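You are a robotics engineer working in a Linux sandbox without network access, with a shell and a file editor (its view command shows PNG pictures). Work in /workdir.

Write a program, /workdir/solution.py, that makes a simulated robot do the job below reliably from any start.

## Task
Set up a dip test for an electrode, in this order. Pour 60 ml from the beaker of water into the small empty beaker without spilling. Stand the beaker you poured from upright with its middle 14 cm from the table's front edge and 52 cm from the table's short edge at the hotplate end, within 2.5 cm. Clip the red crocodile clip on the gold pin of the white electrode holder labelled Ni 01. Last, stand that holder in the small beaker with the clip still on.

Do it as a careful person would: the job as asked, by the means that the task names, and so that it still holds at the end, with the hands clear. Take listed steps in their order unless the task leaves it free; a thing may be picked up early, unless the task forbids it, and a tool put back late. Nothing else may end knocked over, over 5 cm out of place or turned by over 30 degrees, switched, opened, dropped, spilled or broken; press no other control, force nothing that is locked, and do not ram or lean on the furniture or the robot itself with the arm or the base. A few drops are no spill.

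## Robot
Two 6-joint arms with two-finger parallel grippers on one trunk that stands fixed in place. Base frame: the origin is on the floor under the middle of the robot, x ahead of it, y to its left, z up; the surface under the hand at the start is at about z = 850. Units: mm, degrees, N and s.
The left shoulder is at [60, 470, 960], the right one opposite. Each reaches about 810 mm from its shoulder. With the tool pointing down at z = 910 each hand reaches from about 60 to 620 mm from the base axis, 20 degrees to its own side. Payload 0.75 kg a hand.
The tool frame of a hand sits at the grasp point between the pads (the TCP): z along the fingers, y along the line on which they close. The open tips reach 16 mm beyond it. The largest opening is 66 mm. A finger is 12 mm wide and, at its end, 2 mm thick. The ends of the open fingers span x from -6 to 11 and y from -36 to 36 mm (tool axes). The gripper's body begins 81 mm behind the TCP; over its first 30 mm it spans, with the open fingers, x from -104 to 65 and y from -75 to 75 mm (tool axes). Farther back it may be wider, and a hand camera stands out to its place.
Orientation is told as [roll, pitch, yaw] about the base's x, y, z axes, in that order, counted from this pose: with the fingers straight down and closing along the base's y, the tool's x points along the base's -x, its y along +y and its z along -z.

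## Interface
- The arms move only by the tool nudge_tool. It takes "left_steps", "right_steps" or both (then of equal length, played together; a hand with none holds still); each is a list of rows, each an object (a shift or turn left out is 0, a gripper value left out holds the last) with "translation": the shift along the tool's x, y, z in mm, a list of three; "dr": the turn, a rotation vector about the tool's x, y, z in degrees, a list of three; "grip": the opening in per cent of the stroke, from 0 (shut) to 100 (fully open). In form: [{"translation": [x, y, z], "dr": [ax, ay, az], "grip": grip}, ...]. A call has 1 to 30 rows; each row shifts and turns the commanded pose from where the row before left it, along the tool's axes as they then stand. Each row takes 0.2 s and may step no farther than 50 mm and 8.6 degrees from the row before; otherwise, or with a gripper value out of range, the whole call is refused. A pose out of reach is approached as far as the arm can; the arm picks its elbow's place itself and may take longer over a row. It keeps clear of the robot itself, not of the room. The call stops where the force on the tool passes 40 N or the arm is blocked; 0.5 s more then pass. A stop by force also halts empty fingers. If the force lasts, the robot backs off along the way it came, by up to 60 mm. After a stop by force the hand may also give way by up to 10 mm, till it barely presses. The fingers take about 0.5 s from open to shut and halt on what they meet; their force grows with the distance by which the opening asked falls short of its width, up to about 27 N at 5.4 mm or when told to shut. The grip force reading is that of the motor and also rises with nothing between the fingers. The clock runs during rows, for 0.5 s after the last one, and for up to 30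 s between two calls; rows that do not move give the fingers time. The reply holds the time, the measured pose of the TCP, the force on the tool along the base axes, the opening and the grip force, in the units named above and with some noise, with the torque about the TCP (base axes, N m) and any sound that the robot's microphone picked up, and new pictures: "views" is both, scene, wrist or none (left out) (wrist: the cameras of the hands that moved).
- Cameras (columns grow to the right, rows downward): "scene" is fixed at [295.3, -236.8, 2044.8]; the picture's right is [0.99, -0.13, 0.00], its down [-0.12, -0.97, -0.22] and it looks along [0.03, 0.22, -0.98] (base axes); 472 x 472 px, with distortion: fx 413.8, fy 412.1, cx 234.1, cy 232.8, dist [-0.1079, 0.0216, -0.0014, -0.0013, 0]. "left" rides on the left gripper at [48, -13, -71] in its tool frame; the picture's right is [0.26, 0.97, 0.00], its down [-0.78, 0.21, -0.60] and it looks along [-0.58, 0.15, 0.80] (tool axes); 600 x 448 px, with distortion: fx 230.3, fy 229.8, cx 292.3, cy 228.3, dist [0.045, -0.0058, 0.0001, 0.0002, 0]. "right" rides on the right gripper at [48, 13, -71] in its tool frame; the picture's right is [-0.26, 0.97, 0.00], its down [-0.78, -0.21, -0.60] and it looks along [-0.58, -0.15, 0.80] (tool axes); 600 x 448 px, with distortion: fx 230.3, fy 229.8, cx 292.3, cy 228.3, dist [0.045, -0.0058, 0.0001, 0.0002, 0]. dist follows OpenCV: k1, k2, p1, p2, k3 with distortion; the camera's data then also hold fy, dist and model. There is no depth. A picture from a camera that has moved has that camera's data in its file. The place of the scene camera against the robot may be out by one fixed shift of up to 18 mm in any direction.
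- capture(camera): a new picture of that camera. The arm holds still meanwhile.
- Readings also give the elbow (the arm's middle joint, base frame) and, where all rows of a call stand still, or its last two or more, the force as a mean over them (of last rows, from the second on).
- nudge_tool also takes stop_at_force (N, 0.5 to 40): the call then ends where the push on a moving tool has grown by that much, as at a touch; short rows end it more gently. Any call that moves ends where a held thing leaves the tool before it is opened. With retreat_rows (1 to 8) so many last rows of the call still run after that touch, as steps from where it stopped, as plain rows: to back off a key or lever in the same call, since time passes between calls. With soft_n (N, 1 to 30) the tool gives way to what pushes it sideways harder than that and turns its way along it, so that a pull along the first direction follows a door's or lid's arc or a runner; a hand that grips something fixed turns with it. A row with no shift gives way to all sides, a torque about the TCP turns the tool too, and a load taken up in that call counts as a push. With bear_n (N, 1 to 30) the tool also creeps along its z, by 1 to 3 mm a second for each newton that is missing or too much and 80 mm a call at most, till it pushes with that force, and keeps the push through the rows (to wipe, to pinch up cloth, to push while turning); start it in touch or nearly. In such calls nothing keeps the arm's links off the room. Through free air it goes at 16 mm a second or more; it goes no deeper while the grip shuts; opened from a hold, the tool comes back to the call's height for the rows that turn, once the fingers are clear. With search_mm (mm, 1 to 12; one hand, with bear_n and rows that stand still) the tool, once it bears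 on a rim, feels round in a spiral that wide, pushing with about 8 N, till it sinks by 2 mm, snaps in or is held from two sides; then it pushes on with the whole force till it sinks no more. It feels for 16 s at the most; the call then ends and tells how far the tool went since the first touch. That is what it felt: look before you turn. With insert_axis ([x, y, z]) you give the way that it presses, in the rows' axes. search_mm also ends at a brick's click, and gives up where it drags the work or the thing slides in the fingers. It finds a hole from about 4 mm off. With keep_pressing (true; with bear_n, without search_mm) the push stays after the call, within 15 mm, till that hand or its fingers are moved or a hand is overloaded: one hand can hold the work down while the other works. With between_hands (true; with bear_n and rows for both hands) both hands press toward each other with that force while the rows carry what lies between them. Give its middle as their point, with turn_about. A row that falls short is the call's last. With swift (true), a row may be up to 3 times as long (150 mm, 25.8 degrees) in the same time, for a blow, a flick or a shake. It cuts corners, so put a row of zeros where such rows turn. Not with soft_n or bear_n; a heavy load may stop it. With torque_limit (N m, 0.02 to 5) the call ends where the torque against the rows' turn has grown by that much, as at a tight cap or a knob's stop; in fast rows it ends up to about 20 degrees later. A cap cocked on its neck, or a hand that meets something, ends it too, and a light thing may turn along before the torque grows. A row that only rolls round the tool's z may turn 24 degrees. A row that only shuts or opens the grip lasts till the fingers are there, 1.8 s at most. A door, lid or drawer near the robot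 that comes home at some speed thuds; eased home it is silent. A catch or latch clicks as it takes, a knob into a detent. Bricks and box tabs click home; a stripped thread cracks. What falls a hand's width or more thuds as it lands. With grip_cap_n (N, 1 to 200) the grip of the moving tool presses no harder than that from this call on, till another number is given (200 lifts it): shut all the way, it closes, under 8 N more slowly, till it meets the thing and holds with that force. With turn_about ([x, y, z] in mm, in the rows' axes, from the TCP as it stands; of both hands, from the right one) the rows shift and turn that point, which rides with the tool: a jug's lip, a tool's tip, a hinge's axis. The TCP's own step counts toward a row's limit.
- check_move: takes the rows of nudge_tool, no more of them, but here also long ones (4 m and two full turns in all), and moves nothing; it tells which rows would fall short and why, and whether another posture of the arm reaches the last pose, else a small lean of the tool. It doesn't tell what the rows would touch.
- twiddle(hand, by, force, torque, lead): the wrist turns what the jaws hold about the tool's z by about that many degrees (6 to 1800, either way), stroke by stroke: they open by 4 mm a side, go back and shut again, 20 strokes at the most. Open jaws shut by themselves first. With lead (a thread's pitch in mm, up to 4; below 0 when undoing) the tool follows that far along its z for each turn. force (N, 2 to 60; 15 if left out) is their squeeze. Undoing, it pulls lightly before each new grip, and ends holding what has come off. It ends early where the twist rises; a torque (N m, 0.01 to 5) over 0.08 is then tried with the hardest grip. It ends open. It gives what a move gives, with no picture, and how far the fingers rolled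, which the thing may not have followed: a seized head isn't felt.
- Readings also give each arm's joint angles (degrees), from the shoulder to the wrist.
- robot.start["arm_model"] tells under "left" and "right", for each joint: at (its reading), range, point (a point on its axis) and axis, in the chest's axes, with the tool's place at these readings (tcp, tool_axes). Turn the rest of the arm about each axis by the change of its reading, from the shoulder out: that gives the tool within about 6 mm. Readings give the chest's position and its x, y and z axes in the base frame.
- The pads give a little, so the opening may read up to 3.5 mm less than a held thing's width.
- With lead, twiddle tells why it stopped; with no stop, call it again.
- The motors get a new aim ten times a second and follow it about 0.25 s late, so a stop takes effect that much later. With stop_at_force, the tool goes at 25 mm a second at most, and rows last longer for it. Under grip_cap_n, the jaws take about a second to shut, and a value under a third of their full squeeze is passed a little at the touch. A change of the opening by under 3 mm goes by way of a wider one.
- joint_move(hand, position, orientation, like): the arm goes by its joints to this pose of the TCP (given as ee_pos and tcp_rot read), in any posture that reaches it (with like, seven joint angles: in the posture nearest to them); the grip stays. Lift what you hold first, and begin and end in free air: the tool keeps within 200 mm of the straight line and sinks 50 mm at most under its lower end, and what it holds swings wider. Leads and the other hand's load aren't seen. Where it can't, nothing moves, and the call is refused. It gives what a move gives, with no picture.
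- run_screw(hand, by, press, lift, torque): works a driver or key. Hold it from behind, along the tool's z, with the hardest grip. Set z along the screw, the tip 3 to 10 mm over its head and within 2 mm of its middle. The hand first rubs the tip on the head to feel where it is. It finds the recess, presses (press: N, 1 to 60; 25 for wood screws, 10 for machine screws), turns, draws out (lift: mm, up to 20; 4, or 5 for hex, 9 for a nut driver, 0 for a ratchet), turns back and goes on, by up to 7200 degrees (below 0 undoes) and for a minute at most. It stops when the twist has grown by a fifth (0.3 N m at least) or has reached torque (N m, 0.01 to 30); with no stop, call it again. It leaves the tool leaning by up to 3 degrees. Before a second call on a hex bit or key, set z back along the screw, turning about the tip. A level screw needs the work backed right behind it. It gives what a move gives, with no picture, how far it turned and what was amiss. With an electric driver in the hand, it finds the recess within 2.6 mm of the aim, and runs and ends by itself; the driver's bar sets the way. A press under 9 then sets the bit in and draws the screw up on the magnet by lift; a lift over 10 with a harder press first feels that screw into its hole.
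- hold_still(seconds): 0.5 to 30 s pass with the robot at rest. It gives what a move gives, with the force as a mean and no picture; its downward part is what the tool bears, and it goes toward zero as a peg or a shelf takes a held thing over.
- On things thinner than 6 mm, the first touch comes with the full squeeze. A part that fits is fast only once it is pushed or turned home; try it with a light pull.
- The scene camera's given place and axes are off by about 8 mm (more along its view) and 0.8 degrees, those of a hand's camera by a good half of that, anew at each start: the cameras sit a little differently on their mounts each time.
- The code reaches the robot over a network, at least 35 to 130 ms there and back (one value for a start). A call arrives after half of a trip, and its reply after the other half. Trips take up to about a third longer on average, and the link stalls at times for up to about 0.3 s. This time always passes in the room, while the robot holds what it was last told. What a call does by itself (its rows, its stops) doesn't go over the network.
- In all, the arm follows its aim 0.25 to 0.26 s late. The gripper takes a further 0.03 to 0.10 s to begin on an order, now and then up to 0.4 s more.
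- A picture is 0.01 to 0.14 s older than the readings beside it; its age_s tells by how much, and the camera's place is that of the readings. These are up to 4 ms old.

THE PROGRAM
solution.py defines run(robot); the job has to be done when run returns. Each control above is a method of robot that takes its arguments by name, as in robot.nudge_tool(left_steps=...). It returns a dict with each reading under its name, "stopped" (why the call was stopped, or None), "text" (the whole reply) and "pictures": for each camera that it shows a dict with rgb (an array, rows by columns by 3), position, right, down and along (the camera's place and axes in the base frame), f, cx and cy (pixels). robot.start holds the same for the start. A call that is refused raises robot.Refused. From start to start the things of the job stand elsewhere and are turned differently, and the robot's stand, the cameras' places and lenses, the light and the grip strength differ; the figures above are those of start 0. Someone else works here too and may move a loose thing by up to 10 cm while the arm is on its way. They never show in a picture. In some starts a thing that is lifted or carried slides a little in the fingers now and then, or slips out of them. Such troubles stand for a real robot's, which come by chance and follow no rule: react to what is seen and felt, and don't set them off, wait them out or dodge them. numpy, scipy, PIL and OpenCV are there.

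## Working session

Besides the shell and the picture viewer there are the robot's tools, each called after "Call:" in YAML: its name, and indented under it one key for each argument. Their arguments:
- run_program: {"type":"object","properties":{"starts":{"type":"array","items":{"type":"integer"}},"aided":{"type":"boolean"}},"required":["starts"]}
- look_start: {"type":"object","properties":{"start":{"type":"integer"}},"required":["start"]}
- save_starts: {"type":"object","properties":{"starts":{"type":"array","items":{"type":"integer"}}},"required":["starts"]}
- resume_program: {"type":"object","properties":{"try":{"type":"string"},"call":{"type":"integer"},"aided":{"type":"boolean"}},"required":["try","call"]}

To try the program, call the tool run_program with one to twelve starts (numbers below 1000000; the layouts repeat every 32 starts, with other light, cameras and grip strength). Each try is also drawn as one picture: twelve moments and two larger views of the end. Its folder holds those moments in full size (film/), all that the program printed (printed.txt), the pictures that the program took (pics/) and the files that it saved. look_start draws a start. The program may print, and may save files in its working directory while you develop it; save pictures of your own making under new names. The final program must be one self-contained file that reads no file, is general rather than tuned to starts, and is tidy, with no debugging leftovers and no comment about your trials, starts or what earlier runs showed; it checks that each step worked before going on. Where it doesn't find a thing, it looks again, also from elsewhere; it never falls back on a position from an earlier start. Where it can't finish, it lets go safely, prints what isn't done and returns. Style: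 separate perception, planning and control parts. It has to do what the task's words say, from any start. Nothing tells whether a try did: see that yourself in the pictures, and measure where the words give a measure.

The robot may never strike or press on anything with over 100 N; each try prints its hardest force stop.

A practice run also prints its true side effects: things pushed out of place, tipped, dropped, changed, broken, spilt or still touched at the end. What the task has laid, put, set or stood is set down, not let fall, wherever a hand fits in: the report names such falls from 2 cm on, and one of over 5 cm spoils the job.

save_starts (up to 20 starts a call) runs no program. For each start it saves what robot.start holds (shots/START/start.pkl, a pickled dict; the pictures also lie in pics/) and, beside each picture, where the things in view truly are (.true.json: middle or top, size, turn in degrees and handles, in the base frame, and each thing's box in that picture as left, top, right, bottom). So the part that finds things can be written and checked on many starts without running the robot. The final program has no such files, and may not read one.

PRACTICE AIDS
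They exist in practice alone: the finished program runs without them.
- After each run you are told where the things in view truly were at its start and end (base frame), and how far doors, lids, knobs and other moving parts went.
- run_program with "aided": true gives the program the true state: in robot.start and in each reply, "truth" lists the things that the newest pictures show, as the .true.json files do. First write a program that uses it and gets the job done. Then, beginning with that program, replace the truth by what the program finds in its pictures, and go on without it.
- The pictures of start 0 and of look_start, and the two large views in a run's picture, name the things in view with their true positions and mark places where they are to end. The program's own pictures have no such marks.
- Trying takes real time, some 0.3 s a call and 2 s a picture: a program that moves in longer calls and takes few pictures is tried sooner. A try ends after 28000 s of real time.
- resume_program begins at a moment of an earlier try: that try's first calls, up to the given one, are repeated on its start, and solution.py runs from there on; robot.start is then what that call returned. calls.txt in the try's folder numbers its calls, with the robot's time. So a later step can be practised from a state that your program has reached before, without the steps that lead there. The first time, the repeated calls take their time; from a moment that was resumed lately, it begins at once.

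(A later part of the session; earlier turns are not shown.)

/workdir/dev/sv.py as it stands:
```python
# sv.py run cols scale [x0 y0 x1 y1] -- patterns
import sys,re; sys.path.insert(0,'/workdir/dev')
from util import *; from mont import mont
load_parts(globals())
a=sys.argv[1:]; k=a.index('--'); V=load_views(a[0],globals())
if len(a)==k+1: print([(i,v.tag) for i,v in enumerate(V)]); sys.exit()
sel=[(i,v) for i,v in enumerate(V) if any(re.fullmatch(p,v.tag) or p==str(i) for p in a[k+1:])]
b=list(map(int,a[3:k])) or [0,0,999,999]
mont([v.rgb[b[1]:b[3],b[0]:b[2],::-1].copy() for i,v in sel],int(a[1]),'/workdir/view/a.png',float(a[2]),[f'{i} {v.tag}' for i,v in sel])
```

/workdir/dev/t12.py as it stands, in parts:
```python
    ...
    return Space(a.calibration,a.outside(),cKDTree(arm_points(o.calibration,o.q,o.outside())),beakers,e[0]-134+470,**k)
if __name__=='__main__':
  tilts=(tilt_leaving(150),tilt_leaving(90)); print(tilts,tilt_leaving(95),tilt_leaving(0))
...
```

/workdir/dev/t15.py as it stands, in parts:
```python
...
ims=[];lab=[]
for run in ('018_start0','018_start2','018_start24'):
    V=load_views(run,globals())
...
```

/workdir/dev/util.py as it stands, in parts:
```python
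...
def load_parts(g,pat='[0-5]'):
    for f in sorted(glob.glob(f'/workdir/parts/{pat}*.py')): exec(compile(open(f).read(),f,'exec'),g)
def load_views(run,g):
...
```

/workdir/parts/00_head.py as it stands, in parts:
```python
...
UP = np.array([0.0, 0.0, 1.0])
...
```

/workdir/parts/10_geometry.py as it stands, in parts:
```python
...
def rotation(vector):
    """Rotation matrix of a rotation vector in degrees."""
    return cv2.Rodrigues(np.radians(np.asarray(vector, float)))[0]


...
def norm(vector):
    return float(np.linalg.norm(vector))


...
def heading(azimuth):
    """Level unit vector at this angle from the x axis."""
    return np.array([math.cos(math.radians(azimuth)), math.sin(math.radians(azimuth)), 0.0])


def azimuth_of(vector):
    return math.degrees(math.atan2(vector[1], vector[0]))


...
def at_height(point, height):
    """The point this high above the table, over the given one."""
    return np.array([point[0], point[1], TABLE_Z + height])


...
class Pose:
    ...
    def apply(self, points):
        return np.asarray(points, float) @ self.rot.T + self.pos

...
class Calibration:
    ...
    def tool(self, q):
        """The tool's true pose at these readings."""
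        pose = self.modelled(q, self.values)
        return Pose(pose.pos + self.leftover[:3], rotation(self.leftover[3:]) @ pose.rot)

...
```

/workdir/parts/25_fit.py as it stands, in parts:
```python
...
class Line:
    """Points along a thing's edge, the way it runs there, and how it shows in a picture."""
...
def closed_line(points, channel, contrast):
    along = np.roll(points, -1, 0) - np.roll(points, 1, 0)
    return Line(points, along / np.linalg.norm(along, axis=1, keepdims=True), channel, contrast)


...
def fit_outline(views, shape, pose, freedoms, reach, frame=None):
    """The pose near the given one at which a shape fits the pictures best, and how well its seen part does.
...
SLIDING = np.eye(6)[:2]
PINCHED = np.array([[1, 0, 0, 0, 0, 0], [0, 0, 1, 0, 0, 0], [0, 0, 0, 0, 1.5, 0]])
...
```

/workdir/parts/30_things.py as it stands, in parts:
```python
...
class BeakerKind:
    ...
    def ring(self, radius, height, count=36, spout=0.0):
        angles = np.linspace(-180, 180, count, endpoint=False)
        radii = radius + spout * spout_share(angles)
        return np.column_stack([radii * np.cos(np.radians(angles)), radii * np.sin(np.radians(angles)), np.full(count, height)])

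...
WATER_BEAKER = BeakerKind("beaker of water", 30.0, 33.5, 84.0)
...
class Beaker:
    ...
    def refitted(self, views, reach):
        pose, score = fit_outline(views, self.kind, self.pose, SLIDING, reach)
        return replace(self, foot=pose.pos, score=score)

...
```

Call:
run_program:
  starts: [2,34]
  aided: true

```text
start 2: the program ran to its end; ended at 166 s after 86 calls; force stops 0; side effects: spilled 68 ml or g; something was spilt; picture: runs/019_start2/film.png
truly, at the start (base frame, mm): rinse beaker middle [494.0, 243.0, 892.0], turned -51.0 degrees; small beaker middle [391.0, 64.0, 886.0], turned -81.0 degrees; optical table front edge top [375.0, 80.0, 850.0], turned -90.0 degrees; red crocodile clip middle [521.0, -171.0, 855.0], turned 0.0 degrees; electrode holder middle [441.0, -90.0, 856.0], turned -90.0 degrees
truly, at the end (base frame, mm): rinse beaker middle [409.0, 217.0, 892.0], turned -44.0 degrees; small beaker middle [395.0, 53.0, 886.0], turned -84.0 degrees; optical table front edge top [375.0, 80.0, 850.0], turned -90.0 degrees; red crocodile clip middle [521.0, -171.0, 855.0], turned 0.0 degrees; electrode holder middle [441.0, -90.0, 856.0], turned -90.0 degrees; notebook middle [380.0, -645.0, 856.0], turned -94.0 degrees; red lead middle [595.0, -362.0, 852.0]; glass dish middle [600.0, -585.0, 856.0], turned -90.0 degrees; paper strip middle [698.0, -18.0, 850.0], its own corners [[669.0, 254.0, 850.0], [668.0, -290.0, 850.0], [726.0, -290.0, 850.0], [727.0, 254.0, 850.0]], 100% lying open; marker pen middle [545.0, -700.0, 859.0], turned -84.0 degrees; stirring speed knob middle [761.0, 407.0, 922.0], turned to 0.0 degrees (shut 0.0, open 280.0)
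truly, parts that move: heat knob turns from 0 (shut) to 280 (open) degrees: 0 at the start, 0 to 0 on the way, 0 at the end; stirring speed knob turns from 0 (shut) to 280 (open) degrees: 0 at the start, 0 to 0 on the way, 0 at the end
[-0.5 -0.1  0.2  1.7  1.  -0.6 -3.4  3.9  1.3 -0.3 -0.3 -0.1 -8.  -9.7  0.4] [-11.4 -10.7   0. ] [103, 100, 175, 160, 204, 225]
[22] right calibrated [  1.4   0.2  -0.2  -4.9  -1.3  -2.5   4.7  -3.2   0.1  -0.   -0.2   0.  -18.1  -5.7  -1.4] [-10.1  -6.5   0. ] [215, 182, 155, 207, 217]
[23] edges 228.0 686.0 SH [-12.5 -11.8   0. ] [-10.1  -6.5   0. ]
[23]     beaker of water 0.30 err [0.6 0.2 0. ] tilt 0.0/0 az 0/-51.0
[23]     small beaker 0.24 err [ 0.1  0.  -0.5] tilt 0.0/0 az 0/-81.0
[23]     electrode holder 0.39 err [-0.2 -0.2  0.4] tilt 88.0/88 az -0/-90.0
[23]     red clip 0.30 err [-0.2 -0.1  0.5] tilt 90.0/90 az 89/0.0
[26]   refit run/locate_beakers/locate v11 holes 124 0.37 by [ 0.2 -0.2] err [ 0.2 -0.2 -0.5] tilt 0.0/0 az 0/-81.0
[28]   spout -82 lead 0.063
[30]   spout -82 lead 0.074
[30]   water small beaker v13 0.0 tilt 0
[30]   refit locate_beakers/locate/examine v13 holes 158 0.33 by [ 1.1 -0.6] err [ 1.3 -0.4 -0.5] tilt 0.0/0 az -82/-81.0
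[30] located left small beaker 0.32 err [ 0.2  0.2 -0.5] tilt 0.0/0 az -82/-81.0 ml 0.0
[32]   refit run/locate_beakers/locate v14 holes 217 0.28 by [-1.8 -2. ] err [-1.2 -1.8  0. ] tilt 0.0/0 az 0/-51.0
[34]   spout -54 lead 0.094
[36]   spout -52 lead 0.100
[36]   water beaker of water v16 150.4 tilt 0
[36]   refit locate_beakers/locate/examine v16 holes 135 0.35 by [-0.3 -0.4] err [-0.3 -0.2  0. ] tilt 0.0/0 az -52/-51.0
[36] located left beaker of water 0.29 err [-0.   0.2  0. ] tilt 0.0/0 az -52/-51.0 ml 150.4
[36] plan_pour 1.5s [('dir', -45, 'hold', np.float64(45.0), 45)]
[41]   refit run/pick_up/aim_at v19 holes 50 0.21 by [ 1.2 -0.8] err [ 1.2 -0.6  0. ] tilt 0.0/0 az -52/-51.0
[43]   refit run/pick_up/aim_at v20 holes 34 0.26 by [ 3.7 -1.8] err [ 4.9 -2.4  0. ] tilt 0.0/0 az -52/-51.0
[47]   refit run/pick_up/aim_at v21 holes 35 0.30 by [-1.   0.7] err [ 3.9 -1.7  0. ] tilt 0.0/0 az -52/-51.0
[51] grasped beaker of water 58.0 [41.   1.5 16.2]
[55] plan_pour_from_hand 0.0s [('dir', -45, 'hold', np.float64(44.0), 45)]
[69] tilt 57 err [ 2.3  0.3 -1.7] tilt 56.8/57 az -45/-44.0
[82]   refit run/locate v27 holes 136 0.34 by [-2.1 -0.1] err [ 0.4 -0.2  0. ] tilt 0.0/0 az -45/-44.0
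[84]   spout -42 lead 0.076
[86]   spout -42 lead 0.061
[86]   water beaker of water v29 85.2 tilt 0
[86]   refit run/locate/examine v29 holes 144 0.37 by [-0.4 -0.5] err [-0.8 -0.7  0. ] tilt 0.0/0 az -42/-44.0
[86] located left beaker of water 0.31 err [-0.4 -0.2  0. ] tilt 0.0/0 az -42/-44.0 ml 85.2
calls 86 views 30

start 34: the program ran to its end; ended at 166 s after 83 calls; force stops 0; side effects: spilled 64 ml or g; something was spilt; picture: runs/019_start34/film.png
truly, at the start (base frame, mm): rinse beaker middle [494.0, 243.0, 892.0], turned -51.0 degrees; small beaker middle [391.0, 64.0, 886.0], turned -81.0 degrees; optical table front edge top [375.0, 80.0, 850.0], turned -90.0 degrees; red crocodile clip middle [521.0, -171.0, 855.0], turned 0.0 degrees; electrode holder middle [441.0, -90.0, 856.0], turned -90.0 degrees
truly, at the end (base frame, mm): rinse beaker middle [413.0, 217.0, 892.0], turned -46.0 degrees; small beaker middle [395.0, 55.0, 886.0], turned -84.0 degrees; optical table front edge top [375.0, 80.0, 850.0], turned -90.0 degrees; red crocodile clip middle [521.0, -171.0, 855.0], turned 0.0 degrees; electrode holder middle [441.0, -90.0, 856.0], turned -90.0 degrees; notebook middle [380.0, -645.0, 856.0], turned -94.0 degrees; red lead middle [595.0, -362.0, 852.0]; medium stir bar middle [584.0, -585.0, 858.0], turned -96.0 degrees; long stir bar middle [600.0, -585.0, 858.0], turned -88.0 degrees; glass dish middle [600.0, -585.0, 856.0], turned -90.0 degrees; paper strip middle [697.0, -18.0, 850.0], its own corners [[669.0, 254.0, 850.0], [668.0, -291.0, 850.0], [726.0, -291.0, 850.0], [727.0, 254.0, 850.0]], 100% lying open; stirring speed knob middle [761.0, 407.0, 922.0], turned to 0.0 degrees (shut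 0.0, open 280.0); marker pen middle [545.0, -700.0, 859.0], turned -84.0 degrees
truly, parts that move: heat knob turns from 0 (shut) to 280 (open) degrees: 0 at the start, 0 to 0 on the way, 0 at the end; stirring speed knob turns from 0 (shut) to 280 (open) degrees: 0 at the start, 0 to 0 on the way, 0 at the end; potentiostat power button slides from 0 (shut) to 2 (open) mm: -0 at the start, -0 to -0 on the way, -0 at the end; potentiostat run button slides from 0 (shut) to 2 (open) mm: -0 at the start, -0 to -0 on the way, -0 at the end
eft calibrated [-0.5 -0.1  0.2  1.8  1.  -0.5  6.1  1.8 -2.7  0.2  0.  -0.3 -7.5 -9.2  1.1] [-12.  -9.   0.] [153, 117, 148, 162, 210, 218]
[22] right calibrated [  1.1  -0.   -0.4  -5.   -0.8  -3.   -5.1   0.9   3.    0.4   0.4  -0.  -18.2  -2.6  -3.5] [-10.1  -6.2   0. ] [152, 144, 141, 168, 170]
[23] edges 228.0 686.0 SH [-12.5 -11.8   0. ] [-10.1  -6.2   0. ]
[23]     beaker of water 0.30 err [0.5 0.5 0. ] tilt 0.0/0 az 0/-51.0
[23]     small beaker 0.25 err [ 0.2 -0.2 -0.5] tilt 0.0/0 az 0/-81.0
[23]     electrode holder 0.38 err [-0.4 -0.2  0.4] tilt 88.0/88 az -0/-90.0
[23]     red clip 0.27 err [-0.2 -0.1  0.5] tilt 90.0/90 az 89/0.0
[26]   refit run/locate_beakers/locate v11 holes 132 0.39 by [0.  0.4] err [ 0.2  0.2 -0.5] tilt 0.0/0 az 0/-81.0
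[28]   spout -80 lead 0.041
[30]   spout -82 lead 0.053
[30]   water small beaker v13 0.0 tilt 0
[30]   refit locate_beakers/locate/examine v13 holes 136 0.34 by [ 1.1 -0.7] err [ 1.4 -0.1 -0.5] tilt 0.0/0 az -82/-81.0
[30] located left small beaker 0.32 err [ 0.2  0.6 -0.5] tilt 0.0/0 az -82/-81.0 ml 0.0
[32]   refit run/locate_beakers/locate v14 holes 206 0.28 by [-1.8 -2.2] err [-1.3 -1.8  0. ] tilt 0.0/0 az 0/-51.0
[34]   spout -52 lead 0.094
[36]   spout -50 lead 0.098
[36]   water beaker of water v16 150.7 tilt 0
[36]   refit locate_beakers/locate/examine v16 holes 134 0.36 by [-0.3 -0.6] err [-0.4 -0.4  0. ] tilt 0.0/0 az -50/-51.0
[36] located left beaker of water 0.29 err [-0.1  0.2  0. ] tilt 0.0/0 az -50/-51.0 ml 150.7
[36] plan_pour 1.5s [('dir', -45, 'hold', np.float64(45.0), 45)]
[41]   refit run/pick_up/aim_at v19 holes 33 0.24 by [-1.7 -0.5] err [-1.8 -0.3  0. ] tilt 0.0/0 az -50/-51.0
[43]   refit run/pick_up/aim_at v20 holes 24 0.25 by [ 0.5 -2.6] err [-1.3 -2.9  0. ] tilt 0.0/0 az -50/-51.0
[46]   refit run/pick_up/aim_at v21 holes 21 0.26 by [0.2 0.3] err [-1.1 -2.5  0. ] tilt 0.0/0 az -50/-51.0
[52] grasped beaker of water 59.2 [41.6  1.3 16.7]
[55] plan_pour_from_hand 0.0s [('dir', -45, 'hold', np.float64(45.0), 45)]
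[66] tilt 57 err [-1.6 -1.3  1.3] tilt 56.8/57 az -45/-47.0
[79]   refit run/locate v27 holes 141 0.34 by [2.3 0.1] err [0.7 0.  0. ] tilt 0.0/0 az -45/-46.0
[81]   spout -48 lead 0.093
[83]   spout -46 lead 0.084
[83]   water beaker of water v29 89.4 tilt 0
[83]   refit run/locate/examine v29 holes 123 0.36 by [-0.3 -0.4] err [-0.  -0.4  0. ] tilt 0.0/0 az -46/-46.0
[83] located left beaker of water 0.32 err [0.3 0.  0. ] tilt 0.0/0 az -46/-46.0 ml 89.4
calls 83 views 30
```

```bash
cd /workdir && cat > dev/t17.py <<'E'
import sys; sys.path.insert(0,'dev')
from util import *; from mont import mont
load_parts(globals(),'[0-3]')
D=[];H=[]
for run in ('018_start0','018_start2','018_start24','019_start2','019_start34'):
    V=load_views(run,globals()); t0=V[0].d['truth']
    SH=np.array([-12.5 if run[:3]=='019' else 12.5,-11.8,0])
    if run=='018_start24':
        b=Beaker(WATER_BEAKER,at_height(np.array(t0['rinse beaker']['centre'])+SH,0)); 
        if b.refitted(V[:6],2).score<.2: SH[0]*=-1
    for v in V:
        t=v.d['truth']['rinse beaker']
        if 'aim_at' in v.tag: D.append((v,Beaker(WATER_BEAKER,at_height(np.array(t['centre'])+SH,0),t['yaw'])))
        if v.tag[0]=='l' and v.d['held'] is not None and t['tilt']<3 and not(run=='018_start0' and v.d['n']>58):
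            H.append((v,Pose(np.array(t['centre'])+SH-42*UP,rotation(t['yaw']*UP))))
print(len(D),len(H))
class Shape:
    def __init__(s,rim,feet,wall,n=36): s.rim,s.feet,s.wall,s.n=rim,feet,wall,n
    def lines(s,eye):
        k=WATER_BEAKER
        L=[closed_line(k.ring(*s.rim,90,k.SPOUT),'light',.05)]+[closed_line(k.ring(*f,s.n),'light',.05) for f in s.feet]
        return L+replace(k,radius=s.wall).lines(eye)[2:]
def test(sh,name):
    E=[];S=[]
    for v,b in D:
        p,s=fit_outline([v],sh,b.pose,SLIDING,6); a=heading(azimuth_of(v.tool.rot[:,2])); e=p.pos-b.foot; E.append([e@a,e@np.cross(UP,a)]); S.append(s)
    E=np.array(E); F=[];T=[]
    for v,pose in H:
        p,s=fit_outline([v],sh,pose,np.vstack([PINCHED,np.eye(6)[1]]),5,v.tool); a=heading(azimuth_of(v.tool.rot[:,2])); e=p.apply(42*UP)-pose.apply(42*UP)
        F.append([e@a,e@np.cross(UP,a),e[2],np.degrees(p.rot[:,2]@a)]); T.append(s)
    F=np.array(F); print(name,'aim',E.mean(0),E.std(0),'%.2f %.2f'%(np.mean(S),min(S)),'| held',F.mean(0),F.std(0),'%.2f %.2f'%(np.mean(T),min(T)))
if __name__=='__main__':
  test(Shape((33.5,83),[(29,1)],30),'old')
  test(Shape((33.7,83.2),[(30.3,5)],30.2),'new')
  test(Shape((33.7,83.2),[(30.3,5),(28.5,0.3)],30.2),'two')
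  test(Shape((33,83.2),[(30,5),(28.5,0.3)],29.8),'two b')
  test(Shape((33,83.2),[(29.5,4)],29.8),'c')
  test(Shape((32.5,83.2),[(29.5,4),(28,0)],29.5),'d')
E
python dev/t17.py; python dev/sv.py 019_start2 2 2.2 130 0 480 330 -- 20 21 22 23
```

```text
18 8
old aim [1.6  0.37] [3.34 1.89] 0.20 0.12 | held [ 2.6  -0.62  3.7  -3.4 ] [2.28 1.55 3.08 4.56] 0.22 0.16
new aim [1.05 0.06] [3.99 1.92] 0.20 0.10 | held [ 0.65 -0.49  1.86 -5.39] [1.11 1.39 3.37 3.24] 0.22 0.16
two aim [1.84 0.18] [4.   1.63] 0.19 0.11 | held [ 2.01 -0.32  2.98 -3.39] [1.11 1.43 3.12 4.06] 0.20 0.15
two b aim [1.93 0.39] [2.98 1.93] 0.18 0.10 | held [ 2.86 -0.83  2.89 -3.83] [1.04 1.68 3.42 4.1 ] 0.20 0.15
c aim [0.69 0.36] [2.59 2.17] 0.20 0.10 | held [ 1.62 -1.24  2.66 -3.86] [1.98 1.7  3.68 3.27] 0.22 0.16
d aim [1.13 0.22] [3.21 1.76] 0.18 0.10 | held [ 2.44 -1.55  3.23 -3.86] [1.7  1.99 3.54 2.99] 0.21 0.15
```

View /workdir/view/a.png

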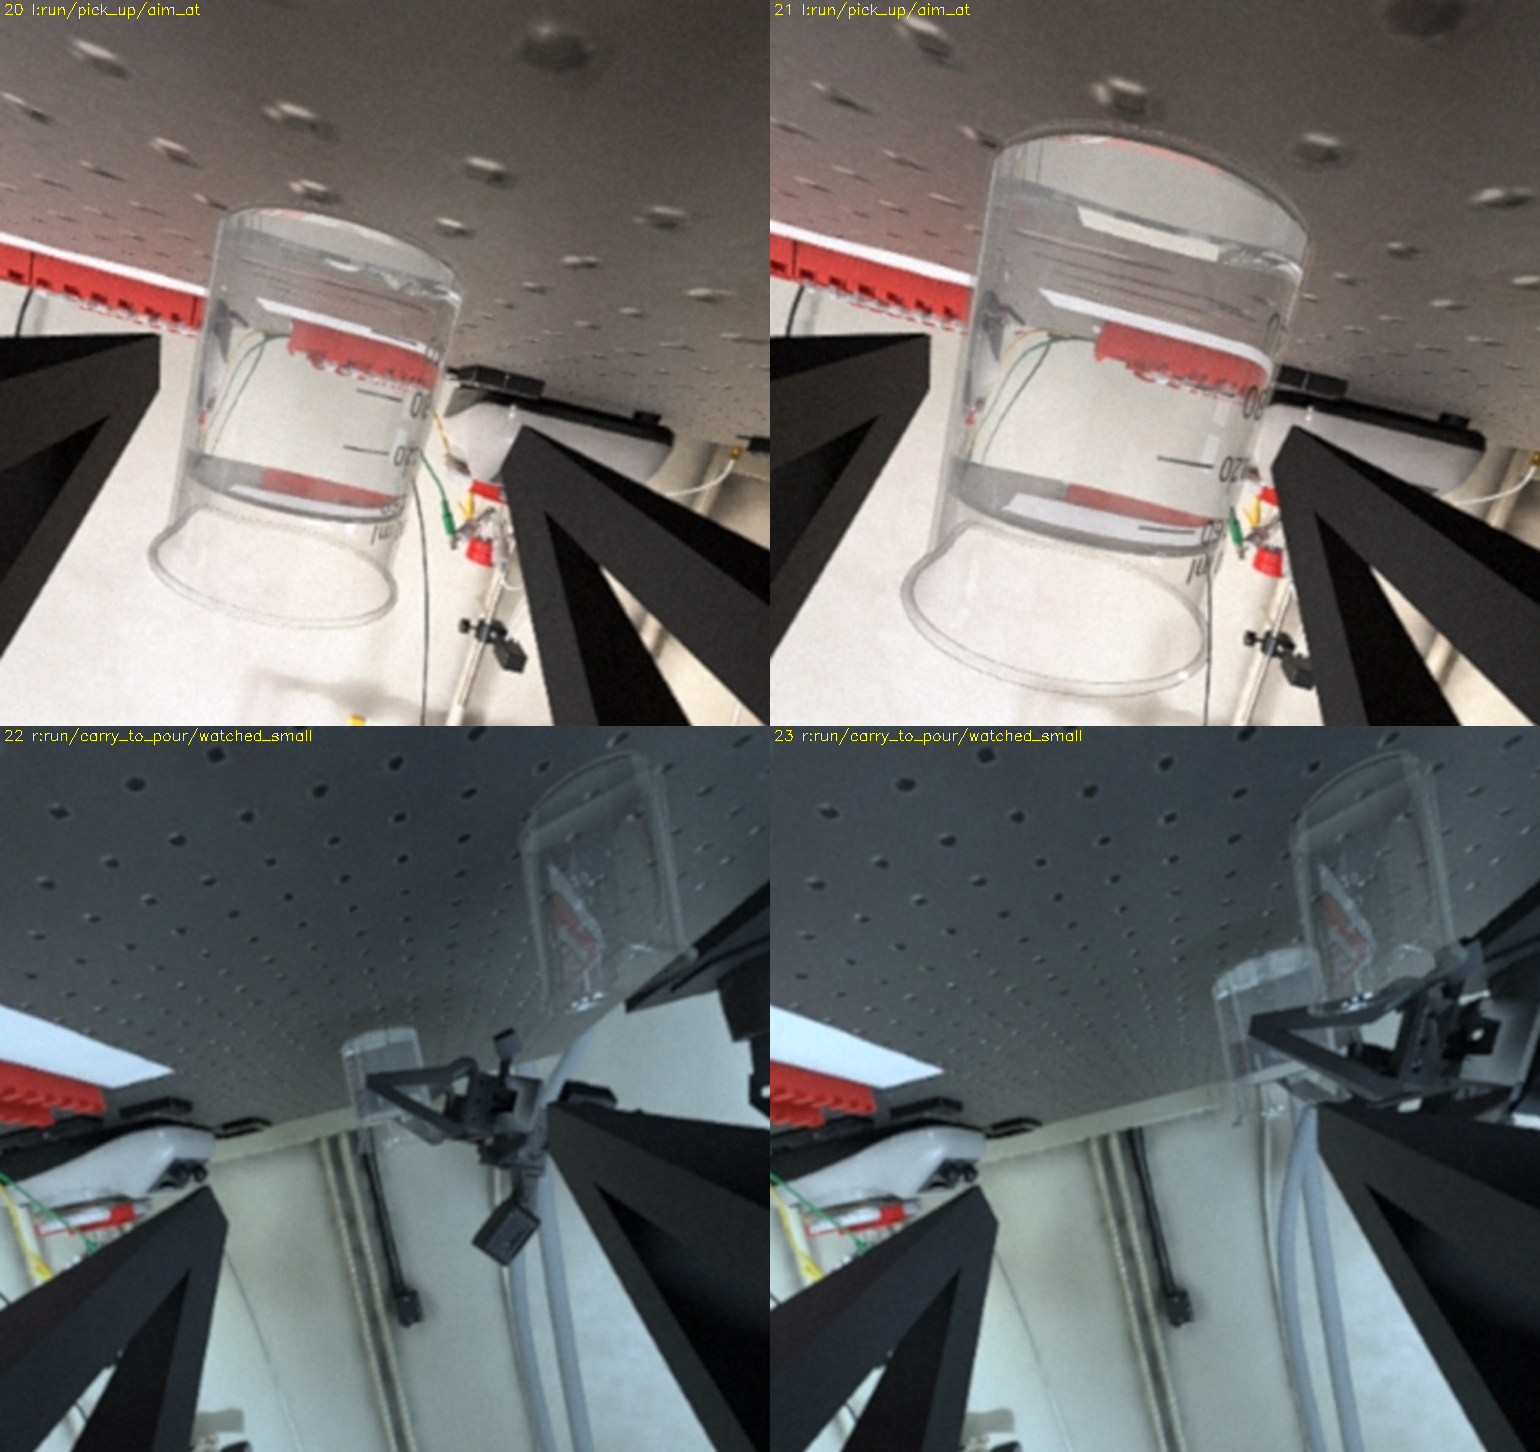

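```bash
cd /workdir && python - <<'E'
s=open('dev/t17.py').read()
i=s.index("    SH=np.array"); j=s.index("    for v in V:")
s=s[:i]+"    SH=run_shift(V,globals())\n"+s[j:]
s=s.replace("[closed_line(k.ring(*f,s.n),'light',.05) for f in s.feet]","[s.foot(f,eye) for f in s.feet]")
s=s.replace("    def lines(s,eye):","""    def foot(s,f,eye):
        l=closed_line(WATER_BEAKER.ring(f[0],f[1],s.n),'light',.05)
        if len(f)>2: m=l.points[:,:2]@eye[:2]>f[2]*f[0]*norm(eye[:2]); l=Line(l.points[m],l.along[m],'light',.05)
        return l
    def lines(s,eye):""")
s=s[:s.index("if __name__")]+'''if __name__=='__main__':
  test(Shape((33.5,83),[(29,1)],30),'old')
  test(Shape((33.7,83.2),[(30.3,5)],30.2),'new')
  for f in ((29,1,0),(28.5,0,0),(29.5,2,0),(30,3,0)):
    for rim,w in (((33.5,83),30),((33,83),29.7),((33,82.3),29.7)):
      test(Shape(rim,[f],w,72),str((f,rim,w)))
'''
open('dev/t17.py','w').write(s)
open('dev/util.py','a').write('''
def run_shift(V,g):
    t=V[0].d['truth']['rinse beaker']; k=g['WATER_BEAKER']
    S=[np.array([x,y,0]) for x in (12.5,-12.5) for y in (-11.8,13.2)]
    return max(S,key=lambda s:g['score_at'](V[:6],k,g['Beaker'](k,g['at_height'](np.array(t['centre'])+s,0)).pose))
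''')
E
python dev/t17.py
```

```text
18 8
old aim [ 2.09 -0.1 ] [2.3  1.53] 0.23 0.16 | held [ 1.46 -0.12  0.95  0.88] [1.2  1.15 0.59 2.58] 0.28 0.24
new aim [ 0.74 -0.26] [2.4  2.01] 0.22 0.14 | held [ 1.18 -0.34 -1.46 -2.73] [0.79 0.97 0.67 2.18] 0.26 0.23
((29, 1, 0), (33.5, 83), 30) aim [ 2.1  -0.11] [2.34 1.52] 0.24 0.18 | held [ 2.17  0.08  0.72 -0.49] [1.25 1.04 0.79 1.96] 0.32 0.25
((29, 1, 0), (33, 83), 29.7) aim [1.82 0.09] [2.16 1.6 ] 0.23 0.17 | held [ 2.26 -0.01  0.7  -0.68] [1.14 0.98 0.86 2.05] 0.31 0.26
((29, 1, 0), (33, 82.3), 29.7) aim [1.72 0.19] [1.78 1.58] 0.23 0.16 | held [ 1.39 -0.18  1.32 -0.62] [0.88 0.95 0.55 2.22] 0.32 0.26
((28.5, 0, 0), (33.5, 83), 30) aim [ 2.37 -0.08] [2.72 1.57] 0.23 0.18 | held [ 2.3  -0.01  1.24  0.41] [0.94 0.79 0.73 1.87] 0.31 0.26
((28.5, 0, 0), (33, 83), 29.7) aim [2.24 0.06] [2.76 1.7 ] 0.22 0.17 | held [ 2.5  -0.13  1.11  0.74] [1.15 1.1  0.9  1.84] 0.31 0.25
((28.5, 0, 0), (33, 82.3), 29.7) aim [1.79 0.16] [2.73 1.68] 0.22 0.16 | held [ 1.87 -0.15  1.55 -0.1 ] [0.98 0.95 0.53 2.46] 0.31 0.25
((29.5, 2, 0), (33.5, 83), 30) aim [ 1.17 -0.24] [2.15 1.85] 0.24 0.15 | held [ 1.7  -0.01  0.47 -1.02] [1.1  0.85 0.77 1.37] 0.31 0.26
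((29.5, 2, 0), (33, 83), 29.7) aim [1.19 0.11] [2.17 1.75] 0.24 0.15 | held [ 1.79  0.01  0.39 -0.68] [1.35 1.1  0.76 1.89] 0.31 0.25
((29.5, 2, 0), (33, 82.3), 29.7) aim [1.61 0.15] [2.2  1.83] 0.24 0.16 | held [ 1.07 -0.14  0.86 -0.51] [1.36 0.84 0.57 1.98] 0.31 0.27
((30, 3, 0), (33.5, 83), 30) aim [ 0.41 -0.33] [1.67 1.74] 0.24 0.15 | held [ 1.55 -0.41 -0.02 -1.46] [1.41 0.97 0.62 1.88] 0.31 0.26
((30, 3, 0), (33, 83), 29.7) aim [ 0.02 -0.18] [1.69 1.83] 0.24 0.15 | held [ 1.61 -0.18 -0.07 -1.48] [1.57 1.21 0.78 1.77] 0.31 0.26
((30, 3, 0), (33, 82.3), 29.7) aim [0.17 0.  ] [2.4  2.03] 0.24 0.15 | held [ 0.66 -0.29  0.44 -1.78] [1.29 0.93 0.63 1.45] 0.31 0.25
```

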